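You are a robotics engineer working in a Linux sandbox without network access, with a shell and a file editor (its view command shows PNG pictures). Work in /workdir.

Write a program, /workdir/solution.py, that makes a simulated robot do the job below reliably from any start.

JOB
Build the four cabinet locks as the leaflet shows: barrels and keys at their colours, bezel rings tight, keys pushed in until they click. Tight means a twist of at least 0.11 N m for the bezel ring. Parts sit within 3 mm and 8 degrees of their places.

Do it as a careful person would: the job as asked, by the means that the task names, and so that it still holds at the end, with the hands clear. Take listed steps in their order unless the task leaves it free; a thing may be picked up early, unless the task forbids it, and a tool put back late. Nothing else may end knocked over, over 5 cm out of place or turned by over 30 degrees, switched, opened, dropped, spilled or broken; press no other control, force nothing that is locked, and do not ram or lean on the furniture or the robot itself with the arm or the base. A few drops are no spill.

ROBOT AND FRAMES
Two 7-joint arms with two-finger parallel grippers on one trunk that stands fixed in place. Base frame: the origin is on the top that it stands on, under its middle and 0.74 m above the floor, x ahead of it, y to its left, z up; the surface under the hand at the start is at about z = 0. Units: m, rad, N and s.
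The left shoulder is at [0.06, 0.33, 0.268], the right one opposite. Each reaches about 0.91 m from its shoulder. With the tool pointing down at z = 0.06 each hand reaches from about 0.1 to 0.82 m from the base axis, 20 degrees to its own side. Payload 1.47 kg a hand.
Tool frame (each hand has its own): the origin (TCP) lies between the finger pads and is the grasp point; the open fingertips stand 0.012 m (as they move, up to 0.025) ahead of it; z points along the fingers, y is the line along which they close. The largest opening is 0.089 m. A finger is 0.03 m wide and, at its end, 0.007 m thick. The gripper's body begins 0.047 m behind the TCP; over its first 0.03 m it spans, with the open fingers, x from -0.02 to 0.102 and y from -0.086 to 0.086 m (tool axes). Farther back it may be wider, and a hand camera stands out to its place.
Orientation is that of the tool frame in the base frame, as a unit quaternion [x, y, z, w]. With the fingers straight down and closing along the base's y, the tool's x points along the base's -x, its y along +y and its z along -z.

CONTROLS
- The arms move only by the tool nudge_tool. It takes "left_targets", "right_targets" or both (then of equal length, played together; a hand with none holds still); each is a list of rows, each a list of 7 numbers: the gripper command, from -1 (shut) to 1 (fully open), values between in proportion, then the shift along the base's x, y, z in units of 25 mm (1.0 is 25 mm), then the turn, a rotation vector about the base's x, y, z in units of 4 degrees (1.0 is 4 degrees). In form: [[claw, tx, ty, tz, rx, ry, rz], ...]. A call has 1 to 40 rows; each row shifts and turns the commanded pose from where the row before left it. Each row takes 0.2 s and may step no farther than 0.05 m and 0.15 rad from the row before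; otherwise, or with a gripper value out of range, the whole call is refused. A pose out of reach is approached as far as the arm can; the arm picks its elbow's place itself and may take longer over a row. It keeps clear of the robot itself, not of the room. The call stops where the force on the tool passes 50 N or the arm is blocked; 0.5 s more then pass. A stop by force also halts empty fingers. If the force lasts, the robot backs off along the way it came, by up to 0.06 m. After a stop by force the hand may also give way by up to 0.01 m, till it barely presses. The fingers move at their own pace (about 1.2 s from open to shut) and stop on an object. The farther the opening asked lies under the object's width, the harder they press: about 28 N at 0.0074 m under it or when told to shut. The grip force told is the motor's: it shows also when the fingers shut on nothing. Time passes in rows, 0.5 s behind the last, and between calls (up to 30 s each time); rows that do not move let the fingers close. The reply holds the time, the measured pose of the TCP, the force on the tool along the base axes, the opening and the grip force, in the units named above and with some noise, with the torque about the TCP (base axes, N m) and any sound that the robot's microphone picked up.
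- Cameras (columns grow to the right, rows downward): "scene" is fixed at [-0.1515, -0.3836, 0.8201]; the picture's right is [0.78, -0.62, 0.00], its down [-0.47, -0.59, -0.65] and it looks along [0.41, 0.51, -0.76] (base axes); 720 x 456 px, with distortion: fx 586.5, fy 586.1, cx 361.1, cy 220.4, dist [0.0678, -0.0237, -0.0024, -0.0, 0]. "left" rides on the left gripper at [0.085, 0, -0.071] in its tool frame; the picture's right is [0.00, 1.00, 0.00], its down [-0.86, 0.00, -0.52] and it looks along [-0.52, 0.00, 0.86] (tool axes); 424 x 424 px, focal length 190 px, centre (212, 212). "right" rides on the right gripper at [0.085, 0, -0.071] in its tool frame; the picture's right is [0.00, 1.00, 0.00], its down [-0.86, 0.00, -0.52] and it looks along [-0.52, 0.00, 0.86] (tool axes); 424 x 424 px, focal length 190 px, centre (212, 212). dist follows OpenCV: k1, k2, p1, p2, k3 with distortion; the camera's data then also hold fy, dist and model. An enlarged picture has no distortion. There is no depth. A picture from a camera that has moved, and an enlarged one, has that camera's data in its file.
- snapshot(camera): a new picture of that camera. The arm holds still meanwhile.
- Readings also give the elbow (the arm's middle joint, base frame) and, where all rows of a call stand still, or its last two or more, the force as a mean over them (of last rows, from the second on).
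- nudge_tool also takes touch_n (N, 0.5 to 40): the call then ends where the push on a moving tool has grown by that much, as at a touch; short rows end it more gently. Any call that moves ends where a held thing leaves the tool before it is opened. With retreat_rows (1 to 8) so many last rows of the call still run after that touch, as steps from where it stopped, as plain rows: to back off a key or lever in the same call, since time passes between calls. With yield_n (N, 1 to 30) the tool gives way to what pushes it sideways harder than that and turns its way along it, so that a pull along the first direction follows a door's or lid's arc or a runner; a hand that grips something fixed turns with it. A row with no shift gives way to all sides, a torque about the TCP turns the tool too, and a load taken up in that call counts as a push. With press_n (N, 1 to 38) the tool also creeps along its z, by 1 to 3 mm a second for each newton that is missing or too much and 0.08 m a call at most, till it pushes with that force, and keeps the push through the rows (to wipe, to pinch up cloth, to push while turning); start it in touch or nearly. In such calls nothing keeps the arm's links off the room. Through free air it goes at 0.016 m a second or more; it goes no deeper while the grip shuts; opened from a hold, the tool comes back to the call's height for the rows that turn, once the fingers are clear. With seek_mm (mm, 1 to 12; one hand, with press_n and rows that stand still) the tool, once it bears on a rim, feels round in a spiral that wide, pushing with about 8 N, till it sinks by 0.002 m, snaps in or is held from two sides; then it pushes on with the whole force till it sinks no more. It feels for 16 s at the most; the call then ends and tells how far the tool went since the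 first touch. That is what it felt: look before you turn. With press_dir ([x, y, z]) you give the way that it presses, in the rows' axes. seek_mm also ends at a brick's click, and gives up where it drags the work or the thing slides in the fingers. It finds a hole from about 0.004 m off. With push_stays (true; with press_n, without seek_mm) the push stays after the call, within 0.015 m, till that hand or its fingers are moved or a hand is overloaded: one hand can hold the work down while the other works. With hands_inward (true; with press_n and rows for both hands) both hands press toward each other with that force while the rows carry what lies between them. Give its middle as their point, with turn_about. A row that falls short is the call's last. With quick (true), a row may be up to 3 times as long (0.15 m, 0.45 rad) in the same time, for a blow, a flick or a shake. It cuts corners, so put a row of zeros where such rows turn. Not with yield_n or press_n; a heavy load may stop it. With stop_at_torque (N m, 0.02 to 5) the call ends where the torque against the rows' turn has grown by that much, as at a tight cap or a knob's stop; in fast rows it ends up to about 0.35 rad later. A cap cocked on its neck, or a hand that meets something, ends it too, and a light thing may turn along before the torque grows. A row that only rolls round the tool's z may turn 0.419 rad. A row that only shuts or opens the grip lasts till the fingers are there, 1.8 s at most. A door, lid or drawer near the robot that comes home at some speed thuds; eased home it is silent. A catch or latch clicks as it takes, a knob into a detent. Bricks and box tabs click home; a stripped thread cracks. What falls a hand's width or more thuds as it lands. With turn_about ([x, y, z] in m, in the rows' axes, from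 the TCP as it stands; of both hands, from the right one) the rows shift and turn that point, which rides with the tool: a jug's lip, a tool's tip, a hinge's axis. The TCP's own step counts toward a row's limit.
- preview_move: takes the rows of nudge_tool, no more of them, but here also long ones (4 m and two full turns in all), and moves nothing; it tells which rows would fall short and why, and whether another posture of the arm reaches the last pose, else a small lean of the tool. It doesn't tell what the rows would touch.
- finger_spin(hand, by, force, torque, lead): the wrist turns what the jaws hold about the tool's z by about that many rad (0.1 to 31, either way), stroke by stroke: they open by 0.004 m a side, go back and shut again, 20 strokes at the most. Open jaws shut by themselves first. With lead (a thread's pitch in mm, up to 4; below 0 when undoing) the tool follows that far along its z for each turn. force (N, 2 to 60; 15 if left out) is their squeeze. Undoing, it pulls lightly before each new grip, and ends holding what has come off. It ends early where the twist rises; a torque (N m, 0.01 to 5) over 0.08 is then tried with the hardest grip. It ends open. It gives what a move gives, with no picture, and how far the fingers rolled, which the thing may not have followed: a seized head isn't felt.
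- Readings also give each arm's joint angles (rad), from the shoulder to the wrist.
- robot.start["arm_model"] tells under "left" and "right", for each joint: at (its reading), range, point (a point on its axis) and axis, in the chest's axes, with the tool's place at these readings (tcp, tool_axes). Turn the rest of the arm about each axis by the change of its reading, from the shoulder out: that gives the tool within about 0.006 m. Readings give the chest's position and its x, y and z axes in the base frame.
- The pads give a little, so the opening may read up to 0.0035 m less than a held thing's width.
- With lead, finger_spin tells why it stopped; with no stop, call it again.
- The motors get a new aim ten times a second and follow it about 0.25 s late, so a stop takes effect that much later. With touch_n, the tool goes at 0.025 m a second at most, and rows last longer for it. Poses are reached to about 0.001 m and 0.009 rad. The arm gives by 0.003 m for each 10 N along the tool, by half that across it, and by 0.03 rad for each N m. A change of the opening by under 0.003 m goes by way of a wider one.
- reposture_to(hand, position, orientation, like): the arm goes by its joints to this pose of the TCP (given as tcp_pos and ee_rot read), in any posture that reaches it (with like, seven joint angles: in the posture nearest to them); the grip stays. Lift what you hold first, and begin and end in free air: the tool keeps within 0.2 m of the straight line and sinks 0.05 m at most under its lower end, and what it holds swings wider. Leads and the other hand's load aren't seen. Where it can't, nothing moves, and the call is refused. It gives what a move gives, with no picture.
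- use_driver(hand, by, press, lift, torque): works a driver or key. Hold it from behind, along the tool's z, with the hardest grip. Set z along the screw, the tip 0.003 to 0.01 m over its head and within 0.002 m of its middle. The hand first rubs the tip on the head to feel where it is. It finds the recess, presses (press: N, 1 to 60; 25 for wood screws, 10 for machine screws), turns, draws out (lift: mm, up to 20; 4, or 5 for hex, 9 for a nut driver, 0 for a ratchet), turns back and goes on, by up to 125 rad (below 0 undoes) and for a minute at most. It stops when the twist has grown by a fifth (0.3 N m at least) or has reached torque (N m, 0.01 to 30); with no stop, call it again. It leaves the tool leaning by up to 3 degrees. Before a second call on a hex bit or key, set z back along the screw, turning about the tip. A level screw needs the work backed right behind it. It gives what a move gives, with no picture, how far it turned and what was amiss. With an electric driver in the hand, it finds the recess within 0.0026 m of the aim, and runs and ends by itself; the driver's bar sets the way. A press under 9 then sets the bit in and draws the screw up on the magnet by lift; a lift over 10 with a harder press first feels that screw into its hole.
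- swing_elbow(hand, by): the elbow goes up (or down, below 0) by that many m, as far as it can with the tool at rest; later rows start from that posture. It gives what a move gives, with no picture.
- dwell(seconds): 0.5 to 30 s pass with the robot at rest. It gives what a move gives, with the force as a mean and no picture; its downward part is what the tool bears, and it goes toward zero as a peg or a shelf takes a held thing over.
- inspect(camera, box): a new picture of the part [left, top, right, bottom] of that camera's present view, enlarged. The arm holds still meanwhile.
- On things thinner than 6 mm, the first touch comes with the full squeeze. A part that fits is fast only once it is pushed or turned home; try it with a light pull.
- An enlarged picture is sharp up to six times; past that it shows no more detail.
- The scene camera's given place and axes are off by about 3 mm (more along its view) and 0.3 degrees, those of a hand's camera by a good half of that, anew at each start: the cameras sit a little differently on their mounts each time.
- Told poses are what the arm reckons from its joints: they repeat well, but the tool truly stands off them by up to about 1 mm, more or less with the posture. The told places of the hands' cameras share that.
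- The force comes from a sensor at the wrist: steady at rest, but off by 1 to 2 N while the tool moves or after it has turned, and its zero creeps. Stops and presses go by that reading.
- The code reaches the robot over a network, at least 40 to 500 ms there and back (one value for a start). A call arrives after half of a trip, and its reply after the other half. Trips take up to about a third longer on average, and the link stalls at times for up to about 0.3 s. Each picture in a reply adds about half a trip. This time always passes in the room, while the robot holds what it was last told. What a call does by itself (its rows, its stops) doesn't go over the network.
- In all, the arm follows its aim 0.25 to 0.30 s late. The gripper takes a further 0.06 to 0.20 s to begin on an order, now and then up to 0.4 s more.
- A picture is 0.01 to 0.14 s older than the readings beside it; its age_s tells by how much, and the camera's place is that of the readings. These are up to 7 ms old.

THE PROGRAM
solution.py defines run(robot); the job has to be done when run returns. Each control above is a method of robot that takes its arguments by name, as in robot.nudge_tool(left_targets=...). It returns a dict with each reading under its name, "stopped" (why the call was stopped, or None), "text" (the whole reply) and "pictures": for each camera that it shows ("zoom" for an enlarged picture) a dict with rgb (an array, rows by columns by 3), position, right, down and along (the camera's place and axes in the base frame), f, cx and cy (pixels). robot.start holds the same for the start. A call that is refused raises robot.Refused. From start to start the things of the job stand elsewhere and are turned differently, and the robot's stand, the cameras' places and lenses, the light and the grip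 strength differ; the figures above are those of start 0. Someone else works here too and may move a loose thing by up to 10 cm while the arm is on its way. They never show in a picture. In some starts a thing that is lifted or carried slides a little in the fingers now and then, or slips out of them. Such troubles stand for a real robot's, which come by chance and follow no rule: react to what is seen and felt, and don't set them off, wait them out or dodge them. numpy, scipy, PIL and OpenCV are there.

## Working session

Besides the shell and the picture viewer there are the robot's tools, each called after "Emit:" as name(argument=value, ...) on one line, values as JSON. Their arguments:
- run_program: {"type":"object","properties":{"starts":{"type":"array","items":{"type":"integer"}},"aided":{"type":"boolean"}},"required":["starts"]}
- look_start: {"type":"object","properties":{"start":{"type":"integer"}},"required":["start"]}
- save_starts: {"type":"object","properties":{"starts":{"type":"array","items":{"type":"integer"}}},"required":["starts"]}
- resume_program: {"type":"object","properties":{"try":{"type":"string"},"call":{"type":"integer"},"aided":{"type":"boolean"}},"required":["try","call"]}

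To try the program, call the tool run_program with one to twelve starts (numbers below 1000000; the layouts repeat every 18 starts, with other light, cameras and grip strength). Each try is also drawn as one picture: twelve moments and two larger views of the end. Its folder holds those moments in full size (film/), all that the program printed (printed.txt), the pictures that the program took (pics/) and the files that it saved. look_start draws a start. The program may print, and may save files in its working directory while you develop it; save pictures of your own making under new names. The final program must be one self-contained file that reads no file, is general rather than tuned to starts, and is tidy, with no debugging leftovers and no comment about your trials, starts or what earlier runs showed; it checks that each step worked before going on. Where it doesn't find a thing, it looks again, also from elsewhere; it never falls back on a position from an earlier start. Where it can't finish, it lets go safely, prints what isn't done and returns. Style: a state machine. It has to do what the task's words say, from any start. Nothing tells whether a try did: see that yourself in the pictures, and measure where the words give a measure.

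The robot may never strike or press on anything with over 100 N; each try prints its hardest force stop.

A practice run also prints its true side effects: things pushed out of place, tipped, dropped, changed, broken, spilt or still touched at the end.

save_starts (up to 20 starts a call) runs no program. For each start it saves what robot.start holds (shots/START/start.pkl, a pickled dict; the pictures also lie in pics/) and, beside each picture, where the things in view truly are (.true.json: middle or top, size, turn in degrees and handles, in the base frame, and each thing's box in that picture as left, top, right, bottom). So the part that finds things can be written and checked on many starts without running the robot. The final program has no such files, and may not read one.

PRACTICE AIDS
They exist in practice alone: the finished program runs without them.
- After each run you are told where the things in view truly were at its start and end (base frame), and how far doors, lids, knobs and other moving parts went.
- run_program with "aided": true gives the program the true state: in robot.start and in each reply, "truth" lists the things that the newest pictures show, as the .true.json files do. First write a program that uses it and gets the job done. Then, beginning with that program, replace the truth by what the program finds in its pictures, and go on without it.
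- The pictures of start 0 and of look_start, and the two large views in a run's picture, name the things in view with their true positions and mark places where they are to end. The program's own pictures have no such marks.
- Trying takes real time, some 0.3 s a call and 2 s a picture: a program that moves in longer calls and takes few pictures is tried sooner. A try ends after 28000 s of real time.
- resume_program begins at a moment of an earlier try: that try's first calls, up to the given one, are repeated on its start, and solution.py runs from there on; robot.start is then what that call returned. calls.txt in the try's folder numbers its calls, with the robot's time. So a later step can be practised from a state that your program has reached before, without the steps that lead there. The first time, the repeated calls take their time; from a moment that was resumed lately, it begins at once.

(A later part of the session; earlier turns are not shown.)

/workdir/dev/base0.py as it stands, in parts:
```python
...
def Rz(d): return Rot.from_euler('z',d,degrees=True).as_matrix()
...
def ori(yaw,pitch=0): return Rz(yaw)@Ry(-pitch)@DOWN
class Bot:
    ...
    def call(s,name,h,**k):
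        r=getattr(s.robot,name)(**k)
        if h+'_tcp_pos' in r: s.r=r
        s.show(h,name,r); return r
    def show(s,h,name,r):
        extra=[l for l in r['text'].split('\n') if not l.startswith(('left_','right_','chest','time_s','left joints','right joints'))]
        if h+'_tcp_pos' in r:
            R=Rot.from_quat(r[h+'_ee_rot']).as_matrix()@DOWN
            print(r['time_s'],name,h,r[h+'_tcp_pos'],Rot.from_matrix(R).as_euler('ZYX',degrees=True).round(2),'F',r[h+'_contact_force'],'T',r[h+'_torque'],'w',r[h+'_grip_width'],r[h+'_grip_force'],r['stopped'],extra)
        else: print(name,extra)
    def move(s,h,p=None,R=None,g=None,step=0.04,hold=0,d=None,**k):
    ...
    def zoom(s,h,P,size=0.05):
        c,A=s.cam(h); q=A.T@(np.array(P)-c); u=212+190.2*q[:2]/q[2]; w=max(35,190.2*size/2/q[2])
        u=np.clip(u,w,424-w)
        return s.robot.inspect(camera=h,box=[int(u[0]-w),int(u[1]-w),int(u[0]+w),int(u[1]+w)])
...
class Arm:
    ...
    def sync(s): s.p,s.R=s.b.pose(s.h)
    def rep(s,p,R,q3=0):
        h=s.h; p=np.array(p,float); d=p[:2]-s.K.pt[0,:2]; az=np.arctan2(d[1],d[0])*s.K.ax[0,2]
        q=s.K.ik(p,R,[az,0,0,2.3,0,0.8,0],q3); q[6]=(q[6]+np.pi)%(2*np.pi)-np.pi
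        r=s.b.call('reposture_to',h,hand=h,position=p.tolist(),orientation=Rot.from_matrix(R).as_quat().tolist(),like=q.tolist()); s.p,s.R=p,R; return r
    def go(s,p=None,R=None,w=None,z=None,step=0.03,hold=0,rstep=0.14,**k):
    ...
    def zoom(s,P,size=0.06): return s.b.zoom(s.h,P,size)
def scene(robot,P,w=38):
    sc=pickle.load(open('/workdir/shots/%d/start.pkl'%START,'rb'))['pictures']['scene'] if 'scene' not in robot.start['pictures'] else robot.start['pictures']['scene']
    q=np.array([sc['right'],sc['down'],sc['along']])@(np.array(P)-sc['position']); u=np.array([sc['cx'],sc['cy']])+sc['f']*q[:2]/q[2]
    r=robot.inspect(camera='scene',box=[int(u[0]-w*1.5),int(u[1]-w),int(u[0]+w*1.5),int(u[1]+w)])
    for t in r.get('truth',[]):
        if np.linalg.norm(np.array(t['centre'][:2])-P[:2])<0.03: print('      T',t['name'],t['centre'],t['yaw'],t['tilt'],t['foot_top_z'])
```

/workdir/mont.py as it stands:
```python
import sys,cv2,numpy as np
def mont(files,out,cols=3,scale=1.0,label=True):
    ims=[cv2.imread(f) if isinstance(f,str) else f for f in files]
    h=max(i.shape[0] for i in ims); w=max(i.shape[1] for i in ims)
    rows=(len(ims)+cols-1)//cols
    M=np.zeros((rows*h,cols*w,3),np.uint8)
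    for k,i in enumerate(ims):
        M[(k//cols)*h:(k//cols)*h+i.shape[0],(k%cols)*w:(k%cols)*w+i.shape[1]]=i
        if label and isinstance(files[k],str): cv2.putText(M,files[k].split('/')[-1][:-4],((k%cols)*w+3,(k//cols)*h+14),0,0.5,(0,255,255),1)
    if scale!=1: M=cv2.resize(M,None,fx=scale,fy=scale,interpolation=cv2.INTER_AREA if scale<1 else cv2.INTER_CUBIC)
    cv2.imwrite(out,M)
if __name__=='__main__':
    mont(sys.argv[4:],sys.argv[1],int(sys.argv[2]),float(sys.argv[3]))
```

```bash
cd /workdir; d=$(ls -d runs/* | tail -1); cat $d/printed.txt | sed 's/; the commanded pose now lies.*//' | cut -c1-420 | head -62; python3 mont.py pics/a.png 4 0.6 $d/pics/*zoom.png
```

```text
1.9 reposture_to left [0.3495, 0.3799, 0.2498] [90.08  0.16  0.  ] F [-0.8, 0.9, 1.2] T [-0.15, -0.11, 0.02] w 0.0887 0.2 None []
7.7 reposture_to right [0.128, 0.0553, 0.1202] [144.98   0.04  -0.25] F [-0.7, 0.0, 0.5] T [0.0, -0.08, 0.03] w 0.0887 0.0 None []
9.4 nudge_tool right [0.1283, 0.0549, 0.12] [144.98   0.04  -0.25] F [-0.6, -0.2, 0.5] T [0.03, -0.07, 0.03] w 0.04 0.1 None []
10.9 nudge_tool right [0.1283, 0.0551, 0.0448] [144.94  -0.03  -0.11] F [-0.5, -0.2, 0.2] T [0.04, -0.05, 0.04] w 0.04 0.0 None []
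12.4 nudge_tool right [0.1278, 0.0551, 0.0445] [144.98   0.04  -0.25] F [-0.8, -0.2, 0.1] T [0.02, -0.08, 0.04] w 0.0211 27.5 None []
13.7 nudge_tool right [0.1279, 0.055, 0.1203] [144.98  -0.03  -0.11] F [-0.6, -0.4, -0.7] T [0.05, -0.07, 0.03] w 0.0211 27.4 None []
18.4 reposture_to right [0.2958, 0.1325, 0.1203] [-90.   0.   0.] F [-0.6, -0.2, -0.5] T [0.03, -0.06, 0.02] w 0.0211 28.1 None []
20.3 nudge_tool right [0.2958, 0.1324, 0.1202] [-90.   0.   0.] F [-0.5, -0.3, -0.4] T [0.04, -0.05, 0.03] w 0.0211 27.6 None []
21.2 nudge_tool right [0.2962, 0.1336, 0.1201] [-90.   0.   0.] F [-0.6, -0.4, -0.4] T [0.05, -0.07, 0.02] w 0.0211 27.9 None []
22.1 nudge_tool right [0.296, 0.1334, 0.1199] [-90.   0.   0.] F [-0.7, -0.3, -0.5] T [0.04, -0.07, 0.03] w 0.0211 27.9 None []
22.9 nudge_tool right [0.296, 0.1335, 0.1199] [-90.   0.   0.] F [-0.6, -0.2, -0.5] T [0.02, -0.07, 0.03] w 0.0211 28.3 None []
23.8 nudge_tool right [0.2961, 0.1335, 0.1199] [-90.   0.   0.] F [-0.6, -0.1, -0.6] T [0.02, -0.05, 0.03] w 0.0211 28.0 None []
24.7 nudge_tool right [0.2971, 0.1342, 0.1199] [-90.   0.   0.] F [-0.5, -0.3, -0.2] T [0.05, -0.05, 0.02] w 0.0211 27.7 None []
25.6 nudge_tool right [0.297, 0.1341, 0.1198] [-90.   0.   0.] F [-0.6, -0.3, -0.4] T [0.05, -0.07, 0.03] w 0.0211 27.9 None []
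26.5 nudge_tool right [0.297, 0.1341, 0.1198] [-90.   0.   0.] F [-0.7, -0.2, -0.5] T [0.03, -0.08, 0.02] w 0.0211 27.5 None []
27.4 nudge_tool right [0.2962, 0.1332, 0.1204] [-90.    -0.16   0.  ] F [-0.6, -0.4, -0.6] T [0.05, -0.06, 0.03] w 0.0211 28.0 None []
28.3 nudge_tool right [0.2963, 0.1333, 0.1204] [-90.   0.   0.] F [-0.5, -0.4, -0.6] T [0.06, -0.05, 0.02] w 0.0211 27.7 None []
29.2 nudge_tool right [0.2963, 0.1333, 0.1204] [-90.   0.   0.] F [-0.6, -0.3, -0.4] T [0.05, -0.08, 0.03] w 0.0211 28.0 None []
30.1 nudge_tool right [0.2955, 0.1323, 0.1204] [-90.    -0.16   0.  ] F [-0.6, -0.2, -0.4] T [0.03, -0.07, 0.03] w 0.0211 27.7 None []
31.2 nudge_tool right [0.2961, 0.1323, 0.0719] [-90.   0.   0.] F [-0.5, 0.0, -0.3] T [0.01, -0.05, 0.03] w 0.0211 28.0 None []
34.2 nudge_tool right [0.2955, 0.1326, 0.0544] [-90.     0.16  -0.16] F [-0.8, 0.4, 0.2] T [0.03, 0.03, 0.0] w 0.0211 28.0 stopped in row 11 (right hand): the force on the tool changed by as much as was asked
      T lock housing [0.296, 0.132, 0.028] 90.0 0 [0.01, 0.045]
35.7 nudge_tool right [0.2955, 0.1326, 0.0544] [-90.     0.16  -0.16] F [0.1, -0.2, 0.1] T [0.02, 0.02, 0.0] w 0.0344 0.1 None []
37.0 nudge_tool right [0.2957, 0.1322, 0.1203] [-90.     0.16  -0.16] F [0.0, 0.0, 0.0] T [0.0, 0.0, -0.01] w 0.0344 0.0 None []
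39.5 reposture_to right [0.4321, -0.039, 0.1205] [-83.84   0.08   0.09] F [0.2, -0.1, -0.4] T [0.02, 0.02, 0.0] w 0.0344 0.1 None []
41.9 nudge_tool right [0.4323, -0.04, 0.0519] [-83.84   0.08   0.09] F [0.2, -0.2, -0.2] T [0.03, 0.02, 0.0] w 0.0344 0.0 None []
43.3 nudge_tool right [0.4323, -0.0399, 0.0518] [-83.84   0.08   0.09] F [0.1, -0.2, -0.1] T [0.04, 0.0, -0.01] w 0.0143 27.8 None []
44.6 nudge_tool right [0.4315, -0.0405, 0.1203] [-83.84   0.08   0.09] F [0.2, -0.2, -0.5] T [0.03, 0.02, 0.0] w 0.0143 27.9 None []
46.9 reposture_to right [0.2962, 0.1323, 0.1203] [-0.11  0.23 -0.  ] F [0.5, -0.1, -0.3] T [0.01, 0.06, -0.02] w 0.0143 27.8 None []
48.0 nudge_tool right [0.2965, 0.1323, 0.0999] [-0.23  0.23 -0.  ] F [0.3, -0.1, -0.7] T [0.02, 0.02, -0.02] w 0.0143 27.5 None []
52.5 nudge_tool right [0.2957, 0.1329, 0.07] [-0.23  0.23 -0.  ] F [-0.1, -0.2, 0.8] T [-0.05, 0.0, 0.0] w 0.0143 28.0 stopped in row 19 (right hand): the force on the tool changed by as much as was asked
      T red barrel [0.296, 0.132, 0.035] 90.0 2 [0.018, 0.052]
      T lock housing [0.296, 0.132, 0.028] 90.0 0 [0.01, 0.045]
54.0 nudge_tool right [0.2957, 0.1329, 0.0699] [-0.23  0.23 -0.  ] F [0.1, 0.0, 0.1] T [-0.01, 0.01, 0.0] w 0.0301 0.0 None []
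55.1 nudge_tool right [0.296, 0.1318, 0.1199] [-0.23  0.23 -0.  ] F [0.1, 0.1, -0.4] T [-0.02, 0.03, 0.0] w 0.0301 0.0 None []
      T red barrel [0.296, 0.132, 0.032] 88.0 0 [0.015, 0.049]
      T lock housing [0.296, 0.132, 0.028] 90.0 0 [0.01, 0.045]
57.0 nudge_tool right [0.296, 0.1323, 0.1199] [-0.23  0.23 -0.  ] F [0.2, -0.1, -0.1] T [0.01, 0.03, 0.0] w 0.0 21.8 None []
58.1 nudge_tool right [0.2964, 0.1329, 0.0802] [-0.23  0.23 -0.  ] F [-0.3, -0.1, 0.2] T [0.03, -0.06, 0.01] w 0.0 22.0 None []
60.5 nudge_tool right [0.2961, 0.1334, 0.0733] [-0.23  0.23 -0.12] F [-0.6, -0.2, 1.4] T [-0.05, -0.02, 0.0] w 0.0 21.6 stopped in row 9 (right hand): the force on the tool changed by as much as was asked
61.6 nudge_tool right [0.2958, 0.1324, 0.1202] [-0.23  0.23 -0.  ] F [-0.1, 0.1, -0.2] T [-0.02, -0.01, 0.0] w 0.045 0.0 None []
      T red barrel [0.296, 0.133, 0.032] 88.0 0 [0.015, 0.049]
      T lock housing [0.296, 0.132, 0.028] 90.0 0 [0.01, 0.045]
64.0 reposture_to right [0.2998, -0.3004, 0.1997] [-90.     0.32   0.16] F [-0.4, 0.2, 0.0] T [-0.03, -0.02, 0.02] w 0.045 0.0 None []
65.3 reposture_to left [0.3294, 0.2702, 0.1204] [89.92 -0.08  0.08] F [-0.9, 1.2, 1.1] T [-0.2, -0.14, 0.01] w 0.0887 0.0 None []
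67.0 nudge_tool left [0.329, 0.2699, 0.1199] [89.84  0.08  0.08] F [-0.8, 1.6, 1.1] T [-0.25, -0.12, 0.02] w 0.045 0.2 None []
68.6 nudge_tool left [0.3292, 0.2701, 0.0356] [89.84  0.08  0.24] F [-0.8, 1.4, 1.1] T [-0.23, -0.12, 0.02] w 0.045 0.0 None []
70.0 nudge_tool left [0.329, 0.2701, 0.0357] [89.84  0.08  0.08] F [-1.3, 1.5, 1.1] T [-0.25, -0.17, 0.02] w 0.0285 27.6 None []
71.3 nudge_tool left [0.3287, 0.27, 0.1197] [89.84  0.08  0.08] F [-1.2, 1.3, 0.7] T [-0.22, -0.19, 0.01] w 0.0285 27.9 None []
73.0 reposture_to left [0.296, 0.1325, 0.1202] [89.84  0.08  0.08] F [-0.8, 1.7, 0.8] T [-0.27, -0.1, 0.02] w 0.0285 28.1 None []
74.1 nudge_tool left [0.2961, 0.1322, 0.0797] [89.92  0.08  0.08] F [-1.0, 1.7, 0.9] T [-0.27, -0.13, 0.02] w 0.0285 28.0 None []
76.2 nudge_tool left [0.2963, 0.1325, 0.0695] [89.84  0.08  0.08] F [-0.1, 0.0, 0.2] T [0.0, -0.03, 0.0] w 0.0285 28.1 stopped in row 8 (left hand): the force on the tool changed by as much as was asked
      T red barrel [0.296, 0.133, 0.032] 88.0 0 [0.015, 0.049]
      T lock housing [0.296, 0.133, 0.028] 90.0 0 [0.01, 0.045]
      T bezel ring [0.296, 0.133, 0.048] 171.0 0 [0.042, 0.055]
104.9 finger_spin left [0.2957, 0.1319, 0.0683] [88.87 -0.33 -0.32] F [0.1, -0.2, 0.1] T [0.02, 0.02, 0.0] w 0.0437 0.0 None ['fingers rolled: 6.301', 'strokes: 4']
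      T red barrel [0.296, 0.133, 0.032] 84.0 0 [0.015, 0.049]
      T lock housing [0.296, 0.132, 0.028] 86.0 0 [0.01, 0.045]
      T bezel ring [0.296, 0.132, 0.047] 170.0 0 [0.041, 0.054]
164.7 finger_spin left [0.2959, 0.1316, 0.0654] [138.27   0.55  -0.82] F [-0.4, 0.2, 0.3] T [-0.04, -0.06, -0.01] w 0.0431 0.0 the twist at the wrist rose to the torque asked for ['fingers rolled: 12.374', 'strokes: 7', 'stopped: the twist at the wrist rose to the torque asked for']
      T red barrel [0.296, 0.133, 0.032] 85.0 0 [0.015, 0.049]
      T lock housing [0.296, 0.133, 0.028] 87.0 0 [0.01, 0.045]
```

View /workdir/pics/a.png

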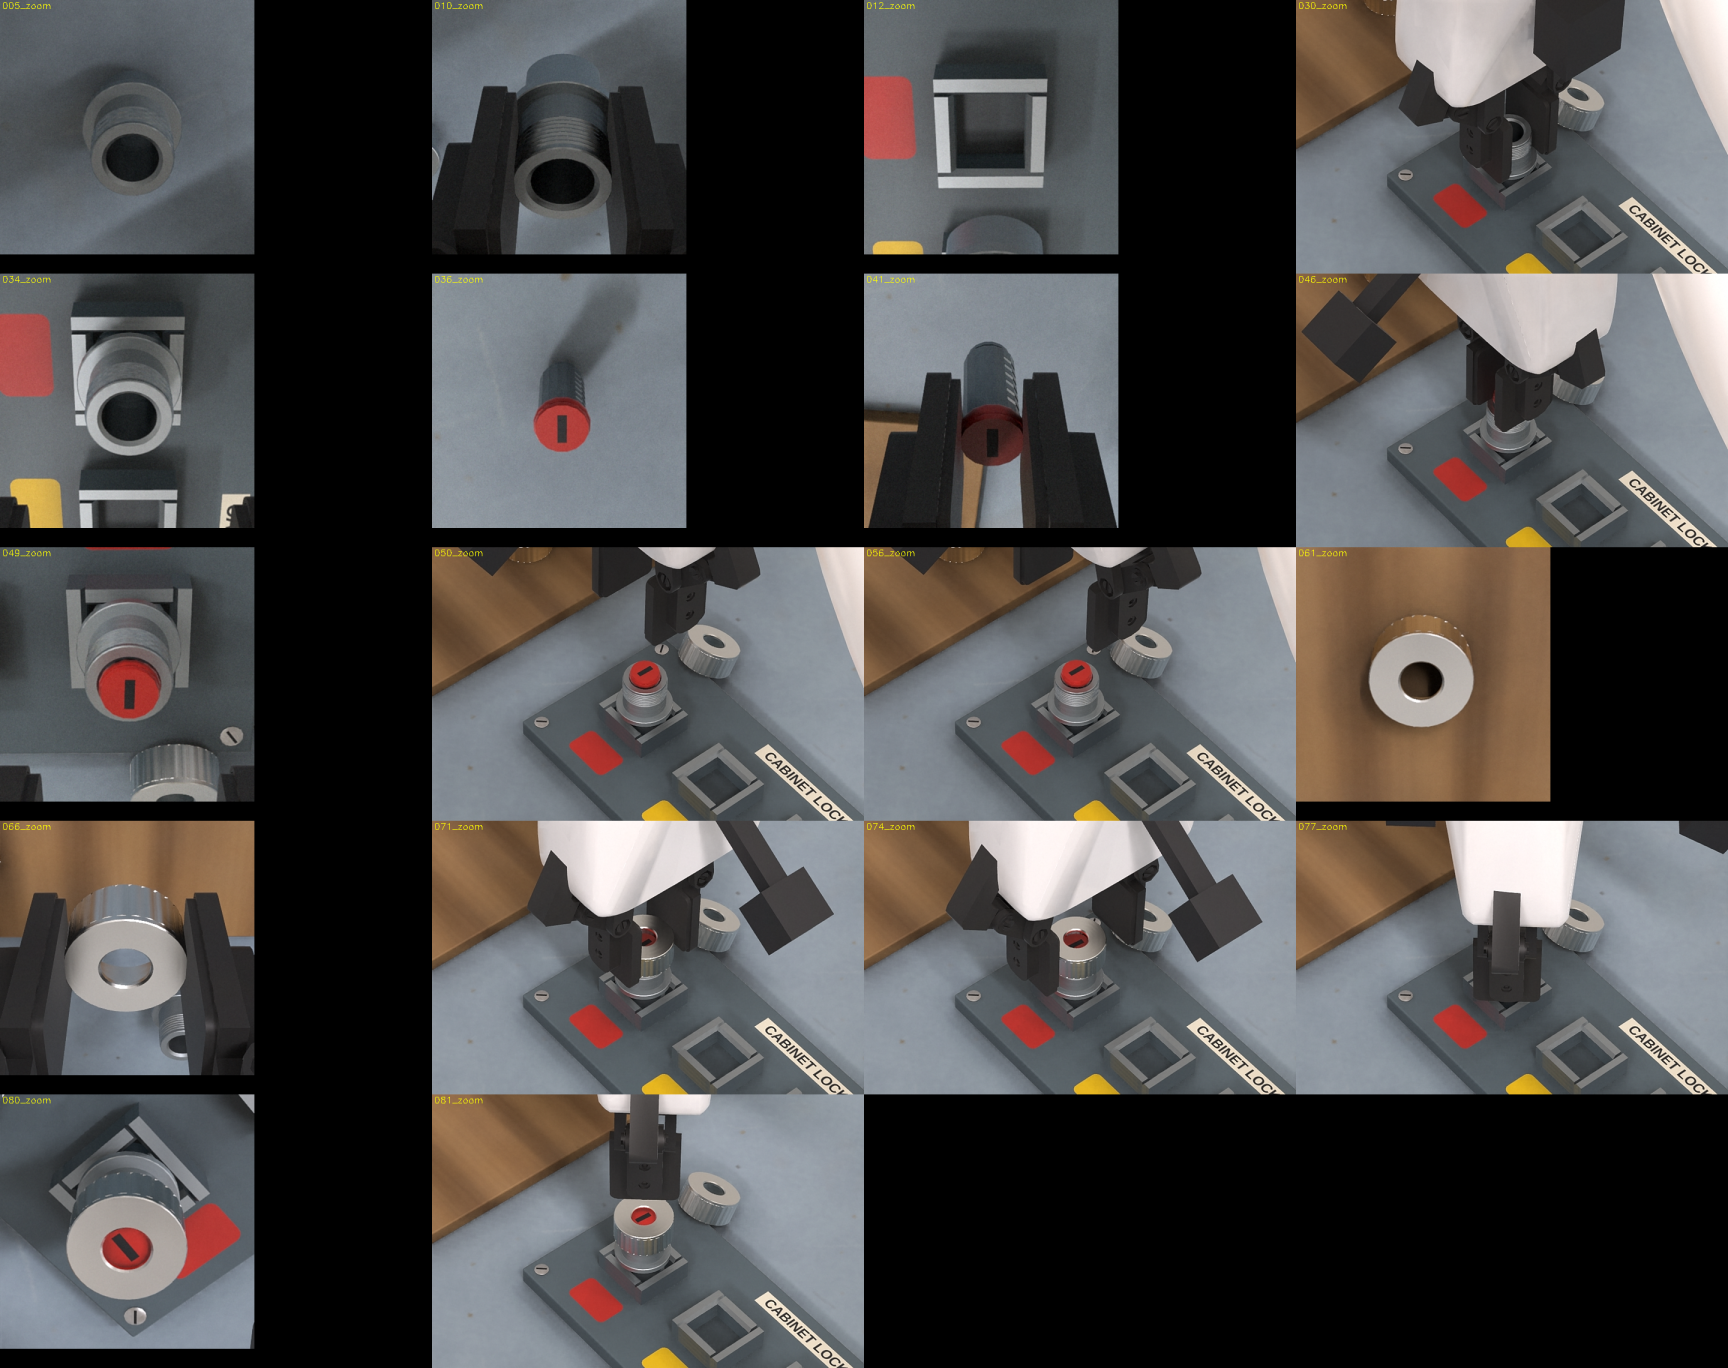

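```bash
cd /workdir; tail -12 runs/006_start0/calls.txt; python3 - <<'E'
import re
s=open('/workdir/dev/base0.py').read()
s=s.replace("r['stopped'],extra)\n        else","str(r['stopped'])[:75],[e for e in extra if not e.startswith('stopped')])\n        else")
open('/workdir/dev/base0.py','w').write(s)
E
cat dev/base0.py - > solution.py <<'E'
START=0
def run(robot):
    print([k for k in robot.start if 'left' not in k and 'right' not in k],robot.start['pictures'].keys())
    if 'left_tcp_pos' not in robot.start: robot.start.update(robot.dwell(seconds=0.5))
    b=Bot(robot); L=Arm(b,'left'); A=Arm(b,'right')
    L.rep([0.35,0.38,0.25],ori(90))
    N=np.array([0.296,0.1325,0.05])
    A.rep([0.299,-0.216,0.13],ori(0)); A.go(w=0.02); A.zoom([0.299,-0.216,0.04]); A.go(z=0.069); A.go(w=0); A.go(z=0.14); A.zoom([0.299,-0.216,0.105],0.05)
    A.rep([*N[:2],0.14],ori(-5)); scene(robot,[*N[:2],0.08]);  A.go(z=0.115); A.zoom(N,0.04)
    for dx,dy in ((0.001,0),(0,0.001),(0.002,0),(0,0.002),(0,-0.001)):
        A.go([N[0]+dx,N[1]+dy,0.115]); A.go(z=0.102,step=0.001,touch_n=4); A.go(z=0.115)
    A.go([N[0],N[1],0.115]); A.zoom([*N[:2],0.08],0.05)
    A.go(z=0.075,step=0.001,touch_n=3); scene(robot,N)
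    A.go(z=0.075,step=0.001,touch_n=8); scene(robot,N)
    A.go(z=0.075,step=0.001,touch_n=15); scene(robot,N)
    A.go(z=A.p[2]+0.003,step=0.0005,touch_n=3,hold=2); scene(robot,N)
    A.go(w=0.02); A.go(z=0.14); A.zoom(N); scene(robot,N)
E
```

```text
56 73.0 s reposture_to
57 74.1 s nudge_tool
58 76.2 s nudge_tool
59 76.4 s inspect
60 104.9 s finger_spin
61 105.1 s inspect
62 164.7 s finger_spin
63 164.8 s inspect
64 166.4 s nudge_tool
65 167.5 s nudge_tool
66 167.6 s inspect
67 167.9 s inspect
```

Emit:
resume_program(try="006_start0", call=65, aided=true)

```text
start 0: the program crashed; ended at 211 s after 30 calls; force stops 0; side effects: cl key red is still touched; picture: runs/007_start0/film.png
truly, at the start (base frame, m): lock housing middle [0.098, 0.161, 0.018], turned 153.0 degrees; red barrel middle [0.432, -0.04, 0.017], turned 6.0 degrees; lock housing middle [0.128, 0.055, 0.018], turned -35.0 degrees; yellow barrel middle [0.267, -0.17, 0.025], turned -22.0 degrees; lock housing middle [0.302, 0.39, 0.018], turned 40.0 degrees; green barrel middle [0.475, 0.038, 0.017], turned -180.0 degrees; lock housing middle [0.466, 0.094, 0.018], turned 85.0 degrees; blue barrel middle [0.311, -0.059, 0.027], turned 39.0 degrees; bezel ring middle [0.216, 0.306, 0.015], turned -115.0 degrees; red key middle [0.299, -0.216, 0.033], turned -90.0 degrees; bezel ring middle [0.329, 0.27, 0.015], turned 171.0 degrees; yellow key middle [0.407, -0.216, 0.033], turned -90.0 degrees; bezel ring middle [0.352, 0.147, 0.012], turned -161.0 degrees; green key middle [0.245, -0.216, 0.033], turned -90.0 degrees; bezel ring middle [0.396, 0.301, 0.015], turned 33.0 degrees; blue key middle [0.353, -0.216, 0.033], turned -90.0 degrees
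truly, at the end (base frame, m): lock housing middle [0.098, 0.161, 0.018], turned 153.0 degrees; red barrel middle [0.296, 0.132, 0.032], turned 84.0 degrees; lock housing middle [0.296, 0.132, 0.028], turned 87.0 degrees; yellow barrel middle [0.267, -0.17, 0.025], turned -22.0 degrees; lock housing middle [0.302, 0.39, 0.018], turned 40.0 degrees; green barrel middle [0.475, 0.038, 0.017], turned -180.0 degrees; lock housing middle [0.466, 0.094, 0.018], turned 85.0 degrees; blue barrel middle [0.311, -0.059, 0.027], turned 39.0 degrees; bezel ring middle [0.216, 0.306, 0.015], turned -115.0 degrees; red key middle [0.296, 0.132, 0.078], turned -95.0 degrees; bezel ring middle [0.296, 0.132, 0.045], turned 168.0 degrees; yellow key middle [0.407, -0.216, 0.033], turned -90.0 degrees; bezel ring middle [0.352, 0.147, 0.012], turned -161.0 degrees; green key middle [0.245, -0.216, 0.033], turned -90.0 degrees; bezel ring middle [0.396, 0.301, 0.015], turned 33.0 degrees; blue key middle [0.353, -0.216, 0.033], turned -90.0 degrees
 F [0.1, 0.2, 0.2] T [-0.03, 0.01, -0.01] w 0.0065 27.5 None []
192.4 nudge_tool right [0.2959, 0.1339, 0.1029] [-4.93  0.11 -0.  ] F [-0.1, -0.5, 0.8] T [-0.04, -0.01, 0.01] w 0.0065 27.4 None []
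193.2 nudge_tool right [0.2964, 0.134, 0.1149] [-4.93  0.11 -0.  ] F [-0.1, 0.0, -0.3] T [-0.01, -0.02, 0.01] w 0.0065 27.8 None []
194.1 nudge_tool right [0.298, 0.1327, 0.1152] [-4.93  0.12  0.11] F [0.0, 0.2, -0.2] T [-0.03, 0.0, 0.0] w 0.0065 27.3 None []
197.6 nudge_tool right [0.2977, 0.133, 0.103] [-4.93  0.12  0.11] F [-0.1, 0.0, -0.1] T [0.01, 0.04, 0.0] w 0.0065 27.7 None []
198.5 nudge_tool right [0.2984, 0.1329, 0.1154] [-4.93  0.12  0.11] F [0.0, 0.1, -0.2] T [0.0, 0.0, 0.0] w 0.0065 27.7 None []
200.2 nudge_tool right [0.2962, 0.1351, 0.1159] [-4.93  0.12  0.11] F [0.3, 0.0, -0.2] T [-0.01, 0.04, 0.01] w 0.0065 27.7 None []
203.1 nudge_tool right [0.2961, 0.1353, 0.1109] [-4.93  0.11 -0.  ] F [0.1, -0.2, 0.8] T [0.03, 0.01, 0.0] w 0.0065 27.8 stopped in row 11 (right hand): the force on the tool changed by as much as []
204.0 nudge_tool right [0.2961, 0.1345, 0.1141] [-4.93  0.12  0.11] F [-0.2, 0.0, -0.1] T [0.0, -0.03, 0.0] w 0.0065 27.4 None []
204.9 nudge_tool right [0.2964, 0.1315, 0.1146] [-4.93  0.12  0.11] F [-0.3, 0.3, 0.0] T [-0.05, -0.04, 0.0] w 0.0065 27.3 None []
208.4 nudge_tool right [0.2963, 0.1311, 0.1028] [-4.93  0.12  0.11] F [0.5, 0.5, 0.9] T [0.02, 0.02, 0.0] w 0.0065 27.4 None []
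209.3 nudge_tool right [0.2962, 0.1308, 0.1147] [-4.93  0.12  0.11] F [0.0, 0.0, -0.3] T [0.0, 0.01, 0.0] w 0.0065 27.5 None []
210.2 nudge_tool right [0.296, 0.1324, 0.1147] [-4.93  0.11 -0.  ] F [0.1, 0.0, -0.1] T [0.0, 0.01, 0.0] w 0.0065 27.8 None []
Traceback (most recent call last):
  File "solution.py", line 108, in run
    A.go(z=0.075,step=0.001,touch_n=3); scene(robot,N)
    ~~~~^^^^^^^^^^^^^^^^^^^^^^^^^^^^^^
  File "solution.py", line 86, in go
    r=s.b.call('nudge_tool',s.h,**{s.h+'_targets':rows},**k); s.p,s.R=p,R
  File "solution.py", line 15, in call
    r=getattr(s.robot,name)(**k)
Refused: the rows must be a list of 1 to 40 entries
```

```bash
cd /workdir; d=$(ls -d runs/* | tail -1); cat $d/printed.txt | cut -c1-420 | head -28; python3 mont.py pics/a.png 4 0.6 $d/pics/*zoom.png
```

```text
['stopped', 'text', 'time_s', 'chest position', 'chest axes', 'truth', 'pictures', 'arm_model'] dict_keys([])
170.2 reposture_to left [0.3501, 0.3805, 0.2502] [90.08  0.   -0.16] F [0.2, -0.4, 0.2] T [0.04, 0.02, -0.01] w 0.0453 0.0 None []
172.4 reposture_to right [0.299, -0.2154, 0.1298] [-0.    0.11 -0.11] F [0.0, 0.4, 0.3] T [-0.05, -0.01, 0.0] w 0.045 0.1 None []
174.1 nudge_tool right [0.299, -0.2155, 0.1299] [-0.11  0.11 -0.11] F [0.0, 0.1, 0.1] T [-0.01, -0.01, 0.0] w 0.0201 0.0 None []
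175.7 nudge_tool right [0.2993, -0.2164, 0.0698] [-0.11  0.23 -0.11] F [-0.1, 0.4, 0.1] T [-0.07, -0.01, 0.0] w 0.0201 0.1 None []
177.2 nudge_tool right [0.2993, -0.2164, 0.0699] [-0.11  0.11 -0.11] F [0.1, 0.3, 0.2] T [-0.03, 0.01, -0.01] w 0.0065 27.0 None []
178.4 nudge_tool right [0.2985, -0.216, 0.1407] [-0.11  0.23 -0.11] F [-0.2, 0.1, -0.3] T [-0.01, -0.04, 0.0] w 0.0065 27.6 None []
180.6 reposture_to right [0.2958, 0.1342, 0.1406] [-4.93 -0.22  0.12] F [-0.4, 0.2, -0.1] T [-0.01, -0.05, -0.01] w 0.0065 27.0 None []
      T red barrel [0.296, 0.133, 0.032] 85.0 0 [0.015, 0.049]
      T lock housing [0.296, 0.133, 0.028] 87.0 0 [0.01, 0.045]
      T red key [0.296, 0.133, 0.104] -95.0 0 [0.078, 0.129]
      T bezel ring [0.296, 0.133, 0.045] 168.0 0 [0.038, 0.051]
182.5 nudge_tool right [0.2959, 0.1327, 0.115] [-4.93  0.12  0.11] F [-0.1, 0.3, 0.2] T [-0.05, -0.02, 0.0] w 0.0065 27.3 None []
183.6 nudge_tool right [0.2975, 0.1327, 0.1148] [-4.93  0.12  0.11] F [0.0, 0.1, 0.0] T [0.0, 0.01, 0.0] w 0.0065 27.3 None []
187.1 nudge_tool right [0.2973, 0.1332, 0.1023] [-4.93  0.11 -0.  ] F [0.0, 0.2, -0.2] T [-0.04, 0.0, 0.0] w 0.0065 27.6 None []
188.0 nudge_tool right [0.2975, 0.1328, 0.1151] [-4.93  0.12  0.11] F [0.2, 0.2, 0.0] T [-0.03, 0.03, -0.01] w 0.0065 27.1 None []
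188.9 nudge_tool right [0.296, 0.1339, 0.1149] [-4.93  0.11 -0.  ] F [0.1, 0.2, 0.2] T [-0.03, 0.01, -0.01] w 0.0065 27.5 None []
192.4 nudge_tool right [0.2959, 0.1339, 0.1029] [-4.93  0.11 -0.  ] F [-0.1, -0.5, 0.8] T [-0.04, -0.01, 0.01] w 0.0065 27.4 None []
193.2 nudge_tool right [0.2964, 0.134, 0.1149] [-4.93  0.11 -0.  ] F [-0.1, 0.0, -0.3] T [-0.01, -0.02, 0.01] w 0.0065 27.8 None []
194.1 nudge_tool right [0.298, 0.1327, 0.1152] [-4.93  0.12  0.11] F [0.0, 0.2, -0.2] T [-0.03, 0.0, 0.0] w 0.0065 27.3 None []
197.6 nudge_tool right [0.2977, 0.133, 0.103] [-4.93  0.12  0.11] F [-0.1, 0.0, -0.1] T [0.01, 0.04, 0.0] w 0.0065 27.7 None []
198.5 nudge_tool right [0.2984, 0.1329, 0.1154] [-4.93  0.12  0.11] F [0.0, 0.1, -0.2] T [0.0, 0.0, 0.0] w 0.0065 27.7 None []
200.2 nudge_tool right [0.2962, 0.1351, 0.1159] [-4.93  0.12  0.11] F [0.3, 0.0, -0.2] T [-0.01, 0.04, 0.01] w 0.0065 27.7 None []
203.1 nudge_tool right [0.2961, 0.1353, 0.1109] [-4.93  0.11 -0.  ] F [0.1, -0.2, 0.8] T [0.03, 0.01, 0.0] w 0.0065 27.8 stopped in row 11 (right hand): the force on the tool changed by as much as []
204.0 nudge_tool right [0.2961, 0.1345, 0.1141] [-4.93  0.12  0.11] F [-0.2, 0.0, -0.1] T [0.0, -0.03, 0.0] w 0.0065 27.4 None []
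204.9 nudge_tool right [0.2964, 0.1315, 0.1146] [-4.93  0.12  0.11] F [-0.3, 0.3, 0.0] T [-0.05, -0.04, 0.0] w 0.0065 27.3 None []
208.4 nudge_tool right [0.2963, 0.1311, 0.1028] [-4.93  0.12  0.11] F [0.5, 0.5, 0.9] T [0.02, 0.02, 0.0] w 0.0065 27.4 None []
209.3 nudge_tool right [0.2962, 0.1308, 0.1147] [-4.93  0.12  0.11] F [0.0, 0.0, -0.3] T [0.0, 0.01, 0.0] w 0.0065 27.5 None []
```

View /workdir/pics/a.png

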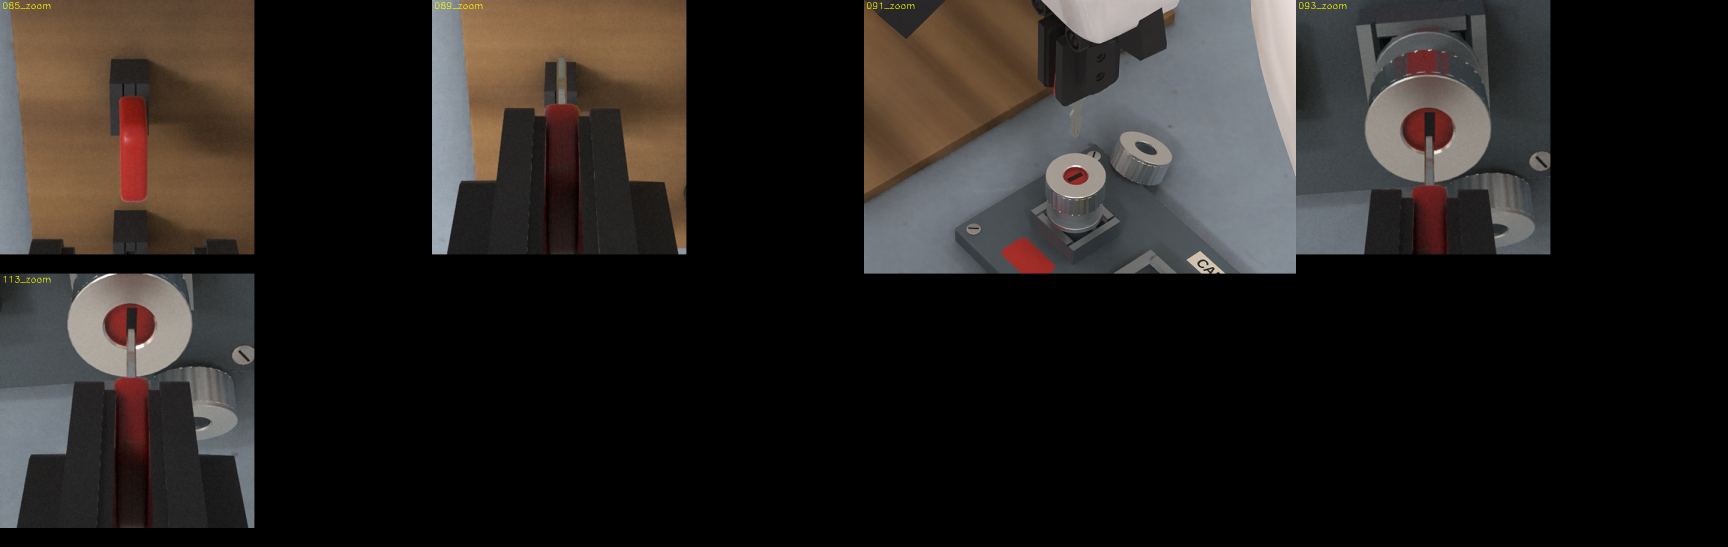

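```bash
cd /workdir; cat dev/base0.py - > solution.py <<'E'
START=0
def run(robot):
    b=Bot(robot); L=Arm(b,'left'); A=Arm(b,'right')
    L.rep([0.35,0.38,0.25],ori(90))
    N=np.array([0.296,0.1325,0.05])
    A.rep([0.299,-0.216,0.13],ori(0)); A.go(w=0.02); A.go(z=0.069); A.go(w=0); A.go(z=0.14)
    A.rep([*N[:2],0.14],ori(-5)); A.go(z=0.113)
    A.go(z=0.075,step=0.001,touch_n=3); scene(robot,N)
    A.go(z=0.075,step=0.001,touch_n=8); scene(robot,N)
    A.go(z=0.075,step=0.001,touch_n=15); scene(robot,N)
    A.go(z=0.075,step=0.001,touch_n=22); scene(robot,N)
    A.go(z=A.p[2]+0.003,step=0.0005,touch_n=3,hold=2); scene(robot,N)
    A.go(w=0.045); A.go(z=0.14); A.zoom(N); 
    A.go(R=ori(-60)); A.go(z=0.066); A.go(w=0)
    for t in (0.08,0.12,0.16,0.2,0.3,0.4,0.6,0.9):
        A.go(R=Rz(-40)@A.R,rstep=0.02,stop_at_torque=t); A.sync(); b.call('dwell','right',seconds=0.5); 
    scene(robot,N)
E
```

```text
(no output)
```

Emit:
resume_program(try="006_start0", call=65, aided=true)

```text
start 0: the program ran to its end; ended at 259 s after 41 calls; force stops 0; side effects: cl bezel is still touched; picture: runs/008_start0/film.png
truly, at the start (base frame, m): lock housing middle [0.098, 0.161, 0.018], turned 153.0 degrees; red barrel middle [0.432, -0.04, 0.017], turned 6.0 degrees; lock housing middle [0.128, 0.055, 0.018], turned -35.0 degrees; yellow barrel middle [0.267, -0.17, 0.025], turned -22.0 degrees; lock housing middle [0.302, 0.39, 0.018], turned 40.0 degrees; green barrel middle [0.475, 0.038, 0.017], turned -180.0 degrees; lock housing middle [0.466, 0.094, 0.018], turned 85.0 degrees; blue barrel middle [0.311, -0.059, 0.027], turned 39.0 degrees; bezel ring middle [0.216, 0.306, 0.015], turned -115.0 degrees; red key middle [0.299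, -0.216, 0.033], turned -90.0 degrees; bezel ring middle [0.329, 0.27, 0.015], turned 171.0 degrees; yellow key middle [0.407, -0.216, 0.033], turned -90.0 degrees; bezel ring middle [0.352, 0.147, 0.012], turned -161.0 degrees; green key middle [0.245, -0.216, 0.033], turned -90.0 degrees; bezel ring middle [0.396, 0.301, 0.015], turned 33.0 degrees; blue key middle [0.353, -0.216, 0.033], turned -90.0 degrees
truly, at the end (base frame, m): lock housing middle [0.098, 0.161, 0.018], turned 153.0 degrees; red barrel middle [0.296, 0.133, 0.035], turned 81.0 degrees; lock housing middle [0.296, 0.133, 0.03], turned 82.0 degrees; lock housing middle [0.302, 0.39, 0.018], turned 40.0 degrees; green barrel middle [0.475, 0.038, 0.017], turned -180.0 degrees; bezel ring middle [0.216, 0.306, 0.015], turned -115.0 degrees; red key middle [0.297, 0.133, 0.051], turned -100.0 degrees; bezel ring middle [0.296, 0.133, 0.047], turned 163.0 degrees; yellow key middle [0.407, -0.216, 0.033], turned -90.0 degrees; bezel ring middle [0.352, 0.147, 0.012], turned -161.0 degrees; bezel ring middle [0.396, 0.301, 0.015], turned 33.0 degrees; blue key middle [0.353, -0.216, 0.033], turned -90.0 degrees; cabinet lock leaflet middle [0.61, 0.068, 0.133], turned -93.0 degrees; steel stool middle [0.2, 0.1, -0.415], turned 110.0 degrees
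ght hand): the torque grew by the amount asked; the com []
212.4 dwell right [0.2957, 0.1328, 0.0651] [-62.42  -0.22  -0.14] F [-0.5, -0.3, 0.2] T [0.01, -0.07, 0.07] w 0.0285 27.3 None []
213.6 nudge_tool right [0.2955, 0.1328, 0.065] [-63.19  -0.35   0.08] F [-0.5, -0.2, 0.0] T [0.01, -0.04, 0.09] w 0.0285 28.0 stopped in row 3 (right hand): the torque grew by the amount asked; the com []
214.8 dwell right [0.2955, 0.1328, 0.065] [-63.19  -0.35   0.08] F [-0.7, -0.2, 0.1] T [-0.03, -0.08, 0.11] w 0.0285 28.3 None []
215.9 nudge_tool right [0.2953, 0.1329, 0.065] [-63.85  -0.49   0.3 ] F [-0.4, -0.2, 0.3] T [0.01, -0.01, 0.13] w 0.0285 27.6 stopped in row 3 (right hand): the torque grew by the amount asked; the com []
217.1 dwell right [0.2953, 0.1329, 0.065] [-63.85  -0.64   0.27] F [-0.3, -0.4, 0.3] T [0.01, 0.0, 0.14] w 0.0285 28.0 None []
218.4 nudge_tool right [0.295, 0.1329, 0.0651] [-65.25  -0.77   0.49] F [-0.1, 0.2, -0.2] T [0.06, 0.05, 0.24] w 0.0285 27.9 stopped in row 3 (right hand): the torque grew by the amount asked; the com []
219.6 dwell right [0.295, 0.1329, 0.0651] [-65.25  -0.68   0.43] F [0.1, 0.1, 0.0] T [0.06, 0.07, 0.23] w 0.0285 27.6 None []
229.6 nudge_tool right [0.2951, 0.1331, 0.0655] [-104.96   -0.78    0.27] F [1.8, 0.5, -0.1] T [-0.02, -0.02, 0.3] w 0.0288 28.1 None []
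230.8 dwell right [0.2951, 0.1331, 0.0655] [-104.95   -0.71    0.18] F [0.6, 0.3, 0.0] T [0.0, 0.13, 0.27] w 0.0288 28.1 None []
238.5 nudge_tool right [0.2954, 0.1332, 0.0656] [-144.84   -0.9     0.19] F [0.0, -0.3, 0.0] T [0.02, -0.02, 0.12] w 0.0285 28.0 None []
239.6 dwell right [0.2953, 0.1332, 0.0656] [-144.95   -0.83    0.34] F [-0.2, -0.1, 0.0] T [0.03, -0.04, 0.08] w 0.0285 27.5 None []
248.5 nudge_tool right [0.295, 0.1333, 0.0656] [175.3   -0.67   0.37] F [1.4, -0.4, -0.1] T [-0.03, -0.17, 0.3] w 0.0279 28.2 None []
249.7 dwell right [0.2947, 0.1333, 0.0658] [175.3   -0.79   0.38] F [0.2, -0.3, 0.2] T [-0.01, -0.01, 0.3] w 0.0285 27.7 None []
257.4 nudge_tool right [0.2948, 0.1335, 0.0657] [135.33  -0.85   0.35] F [-0.3, 0.3, 2.4] T [0.03, -0.08, 0.24] w 0.0288 28.0 None []
258.6 dwell right [0.2947, 0.1334, 0.0655] [135.23  -0.64   0.26] F [0.0, 0.4, 1.3] T [-0.02, -0.13, 0.22] w 0.0288 27.9 None []
      T red barrel [0.296, 0.133, 0.035] 81.0 0 [0.018, 0.052]
      T lock housing [0.296, 0.133, 0.03] 82.0 0 [0.012, 0.048]
      T red key [0.297, 0.133, 0.051] -100.0 1 [0.026, 0.077]
      T bezel ring [0.296, 0.133, 0.047] 163.0 0 [0.04, 0.054]
```

```bash
cd /workdir; d=$(ls -d runs/* | tail -1); cat $d/printed.txt | cut -c1-420 | grep -v 'T lock\|T red b'| sed -n '9,36p'; python3 mont.py pics/a.png 4 0.6 $d/pics/*zoom.png
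```

```text
187.6 nudge_tool right [0.2961, 0.1329, 0.0942] [-5.04 -0.23  0.01] F [0.4, 0.3, 0.9] T [0.0, 0.03, 0.0] w 0.0065 27.9 stopped in row 22 (right hand): the force on the tool changed by as much as []
      T red key [0.297, 0.133, 0.058] -95.0 0 [0.033, 0.083]
      T bezel ring [0.296, 0.133, 0.045] 168.0 0 [0.038, 0.051]
191.6 nudge_tool right [0.2959, 0.1331, 0.085] [-4.93 -0.23  0.01] F [-0.3, -0.3, 1.3] T [-0.02, -0.03, 0.0] w 0.0065 27.3 stopped in row 15 (right hand): the force on the tool changed by as much as ['heard: snap']
      T red key [0.297, 0.133, 0.049] -95.0 0 [0.024, 0.074]
      T bezel ring [0.296, 0.133, 0.045] 168.0 0 [0.038, 0.051]
194.8 nudge_tool right [0.296, 0.1334, 0.085] [-4.93 -0.12 -0.11] F [-0.4, -0.9, 1.9] T [-0.05, 0.04, 0.0] w 0.0065 28.0 stopped in row 11 (right hand): the force on the tool changed by as much as []
      T red key [0.297, 0.133, 0.049] -95.0 1 [0.024, 0.074]
      T bezel ring [0.296, 0.133, 0.045] 168.0 0 [0.038, 0.051]
197.9 nudge_tool right [0.2964, 0.1341, 0.0842] [-4.93 -0.11  0.  ] F [-3.6, -5.7, 18.0] T [-0.26, 0.17, 0.0] w 0.0065 27.8 None []
      T red key [0.298, 0.133, 0.048] -95.0 1 [0.023, 0.074]
      T bezel ring [0.296, 0.133, 0.045] 168.0 1 [0.038, 0.052]
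200.7 nudge_tool right [0.2963, 0.1341, 0.0842] [-5.04 -0.23  0.01] F [-1.8, -3.9, 12.9] T [-0.21, 0.07, 0.0] w 0.0065 27.6 None []
      T red key [0.298, 0.133, 0.048] -95.0 1 [0.023, 0.074]
      T bezel ring [0.296, 0.133, 0.045] 168.0 0 [0.038, 0.051]
203.5 nudge_tool right [0.2964, 0.1336, 0.0848] [-5.04 -0.23  0.01] F [0.2, -0.1, 0.1] T [0.01, 0.02, 0.0] w 0.045 0.1 None []
204.8 nudge_tool right [0.2961, 0.1327, 0.1389] [-5.04 -0.23  0.01] F [0.1, 0.2, 0.0] T [-0.03, 0.02, 0.01] w 0.045 0.0 None []
207.1 nudge_tool right [0.2955, 0.1328, 0.1391] [-60.    -0.06  -0.1 ] F [-0.2, 0.0, 0.2] T [0.0, -0.02, 0.02] w 0.045 0.1 None []
208.4 nudge_tool right [0.2963, 0.1326, 0.0654] [-59.9   -0.06  -0.1 ] F [-0.1, 0.2, 0.2] T [-0.04, 0.0, 0.02] w 0.045 0.1 None []
209.9 nudge_tool right [0.2958, 0.1327, 0.0652] [-59.9   -0.06  -0.1 ] F [-0.4, -0.3, 0.3] T [-0.02, 0.05, 0.02] w 0.0285 28.4 None []
211.3 nudge_tool right [0.2957, 0.1328, 0.0651] [-62.52  -0.22  -0.14] F [-0.7, -0.1, -0.1] T [0.01, -0.07, 0.06] w 0.0285 27.9 stopped in row 4 (right hand): the torque grew by the amount asked; the com []
212.4 dwell right [0.2957, 0.1328, 0.0651] [-62.42  -0.22  -0.14] F [-0.5, -0.3, 0.2] T [0.01, -0.07, 0.07] w 0.0285 27.3 None []
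213.6 nudge_tool right [0.2955, 0.1328, 0.065] [-63.19  -0.35   0.08] F [-0.5, -0.2, 0.0] T [0.01, -0.04, 0.09] w 0.0285 28.0 stopped in row 3 (right hand): the torque grew by the amount asked; the com []
214.8 dwell right [0.2955, 0.1328, 0.065] [-63.19  -0.35   0.08] F [-0.7, -0.2, 0.1] T [-0.03, -0.08, 0.11] w 0.0285 28.3 None []
215.9 nudge_tool right [0.2953, 0.1329, 0.065] [-63.85  -0.49   0.3 ] F [-0.4, -0.2, 0.3] T [0.01, -0.01, 0.13] w 0.0285 27.6 stopped in row 3 (right hand): the torque grew by the amount asked; the com []
217.1 dwell right [0.2953, 0.1329, 0.065] [-63.85  -0.64   0.27] F [-0.3, -0.4, 0.3] T [0.01, 0.0, 0.14] w 0.0285 28.0 None []
218.4 nudge_tool right [0.295, 0.1329, 0.0651] [-65.25  -0.77   0.49] F [-0.1, 0.2, -0.2] T [0.06, 0.05, 0.24] w 0.0285 27.9 stopped in row 3 (right hand): the torque grew by the amount asked; the com []
219.6 dwell right [0.295, 0.1329, 0.0651] [-65.25  -0.68   0.43] F [0.1, 0.1, 0.0] T [0.06, 0.07, 0.23] w 0.0285 27.6 None []
```

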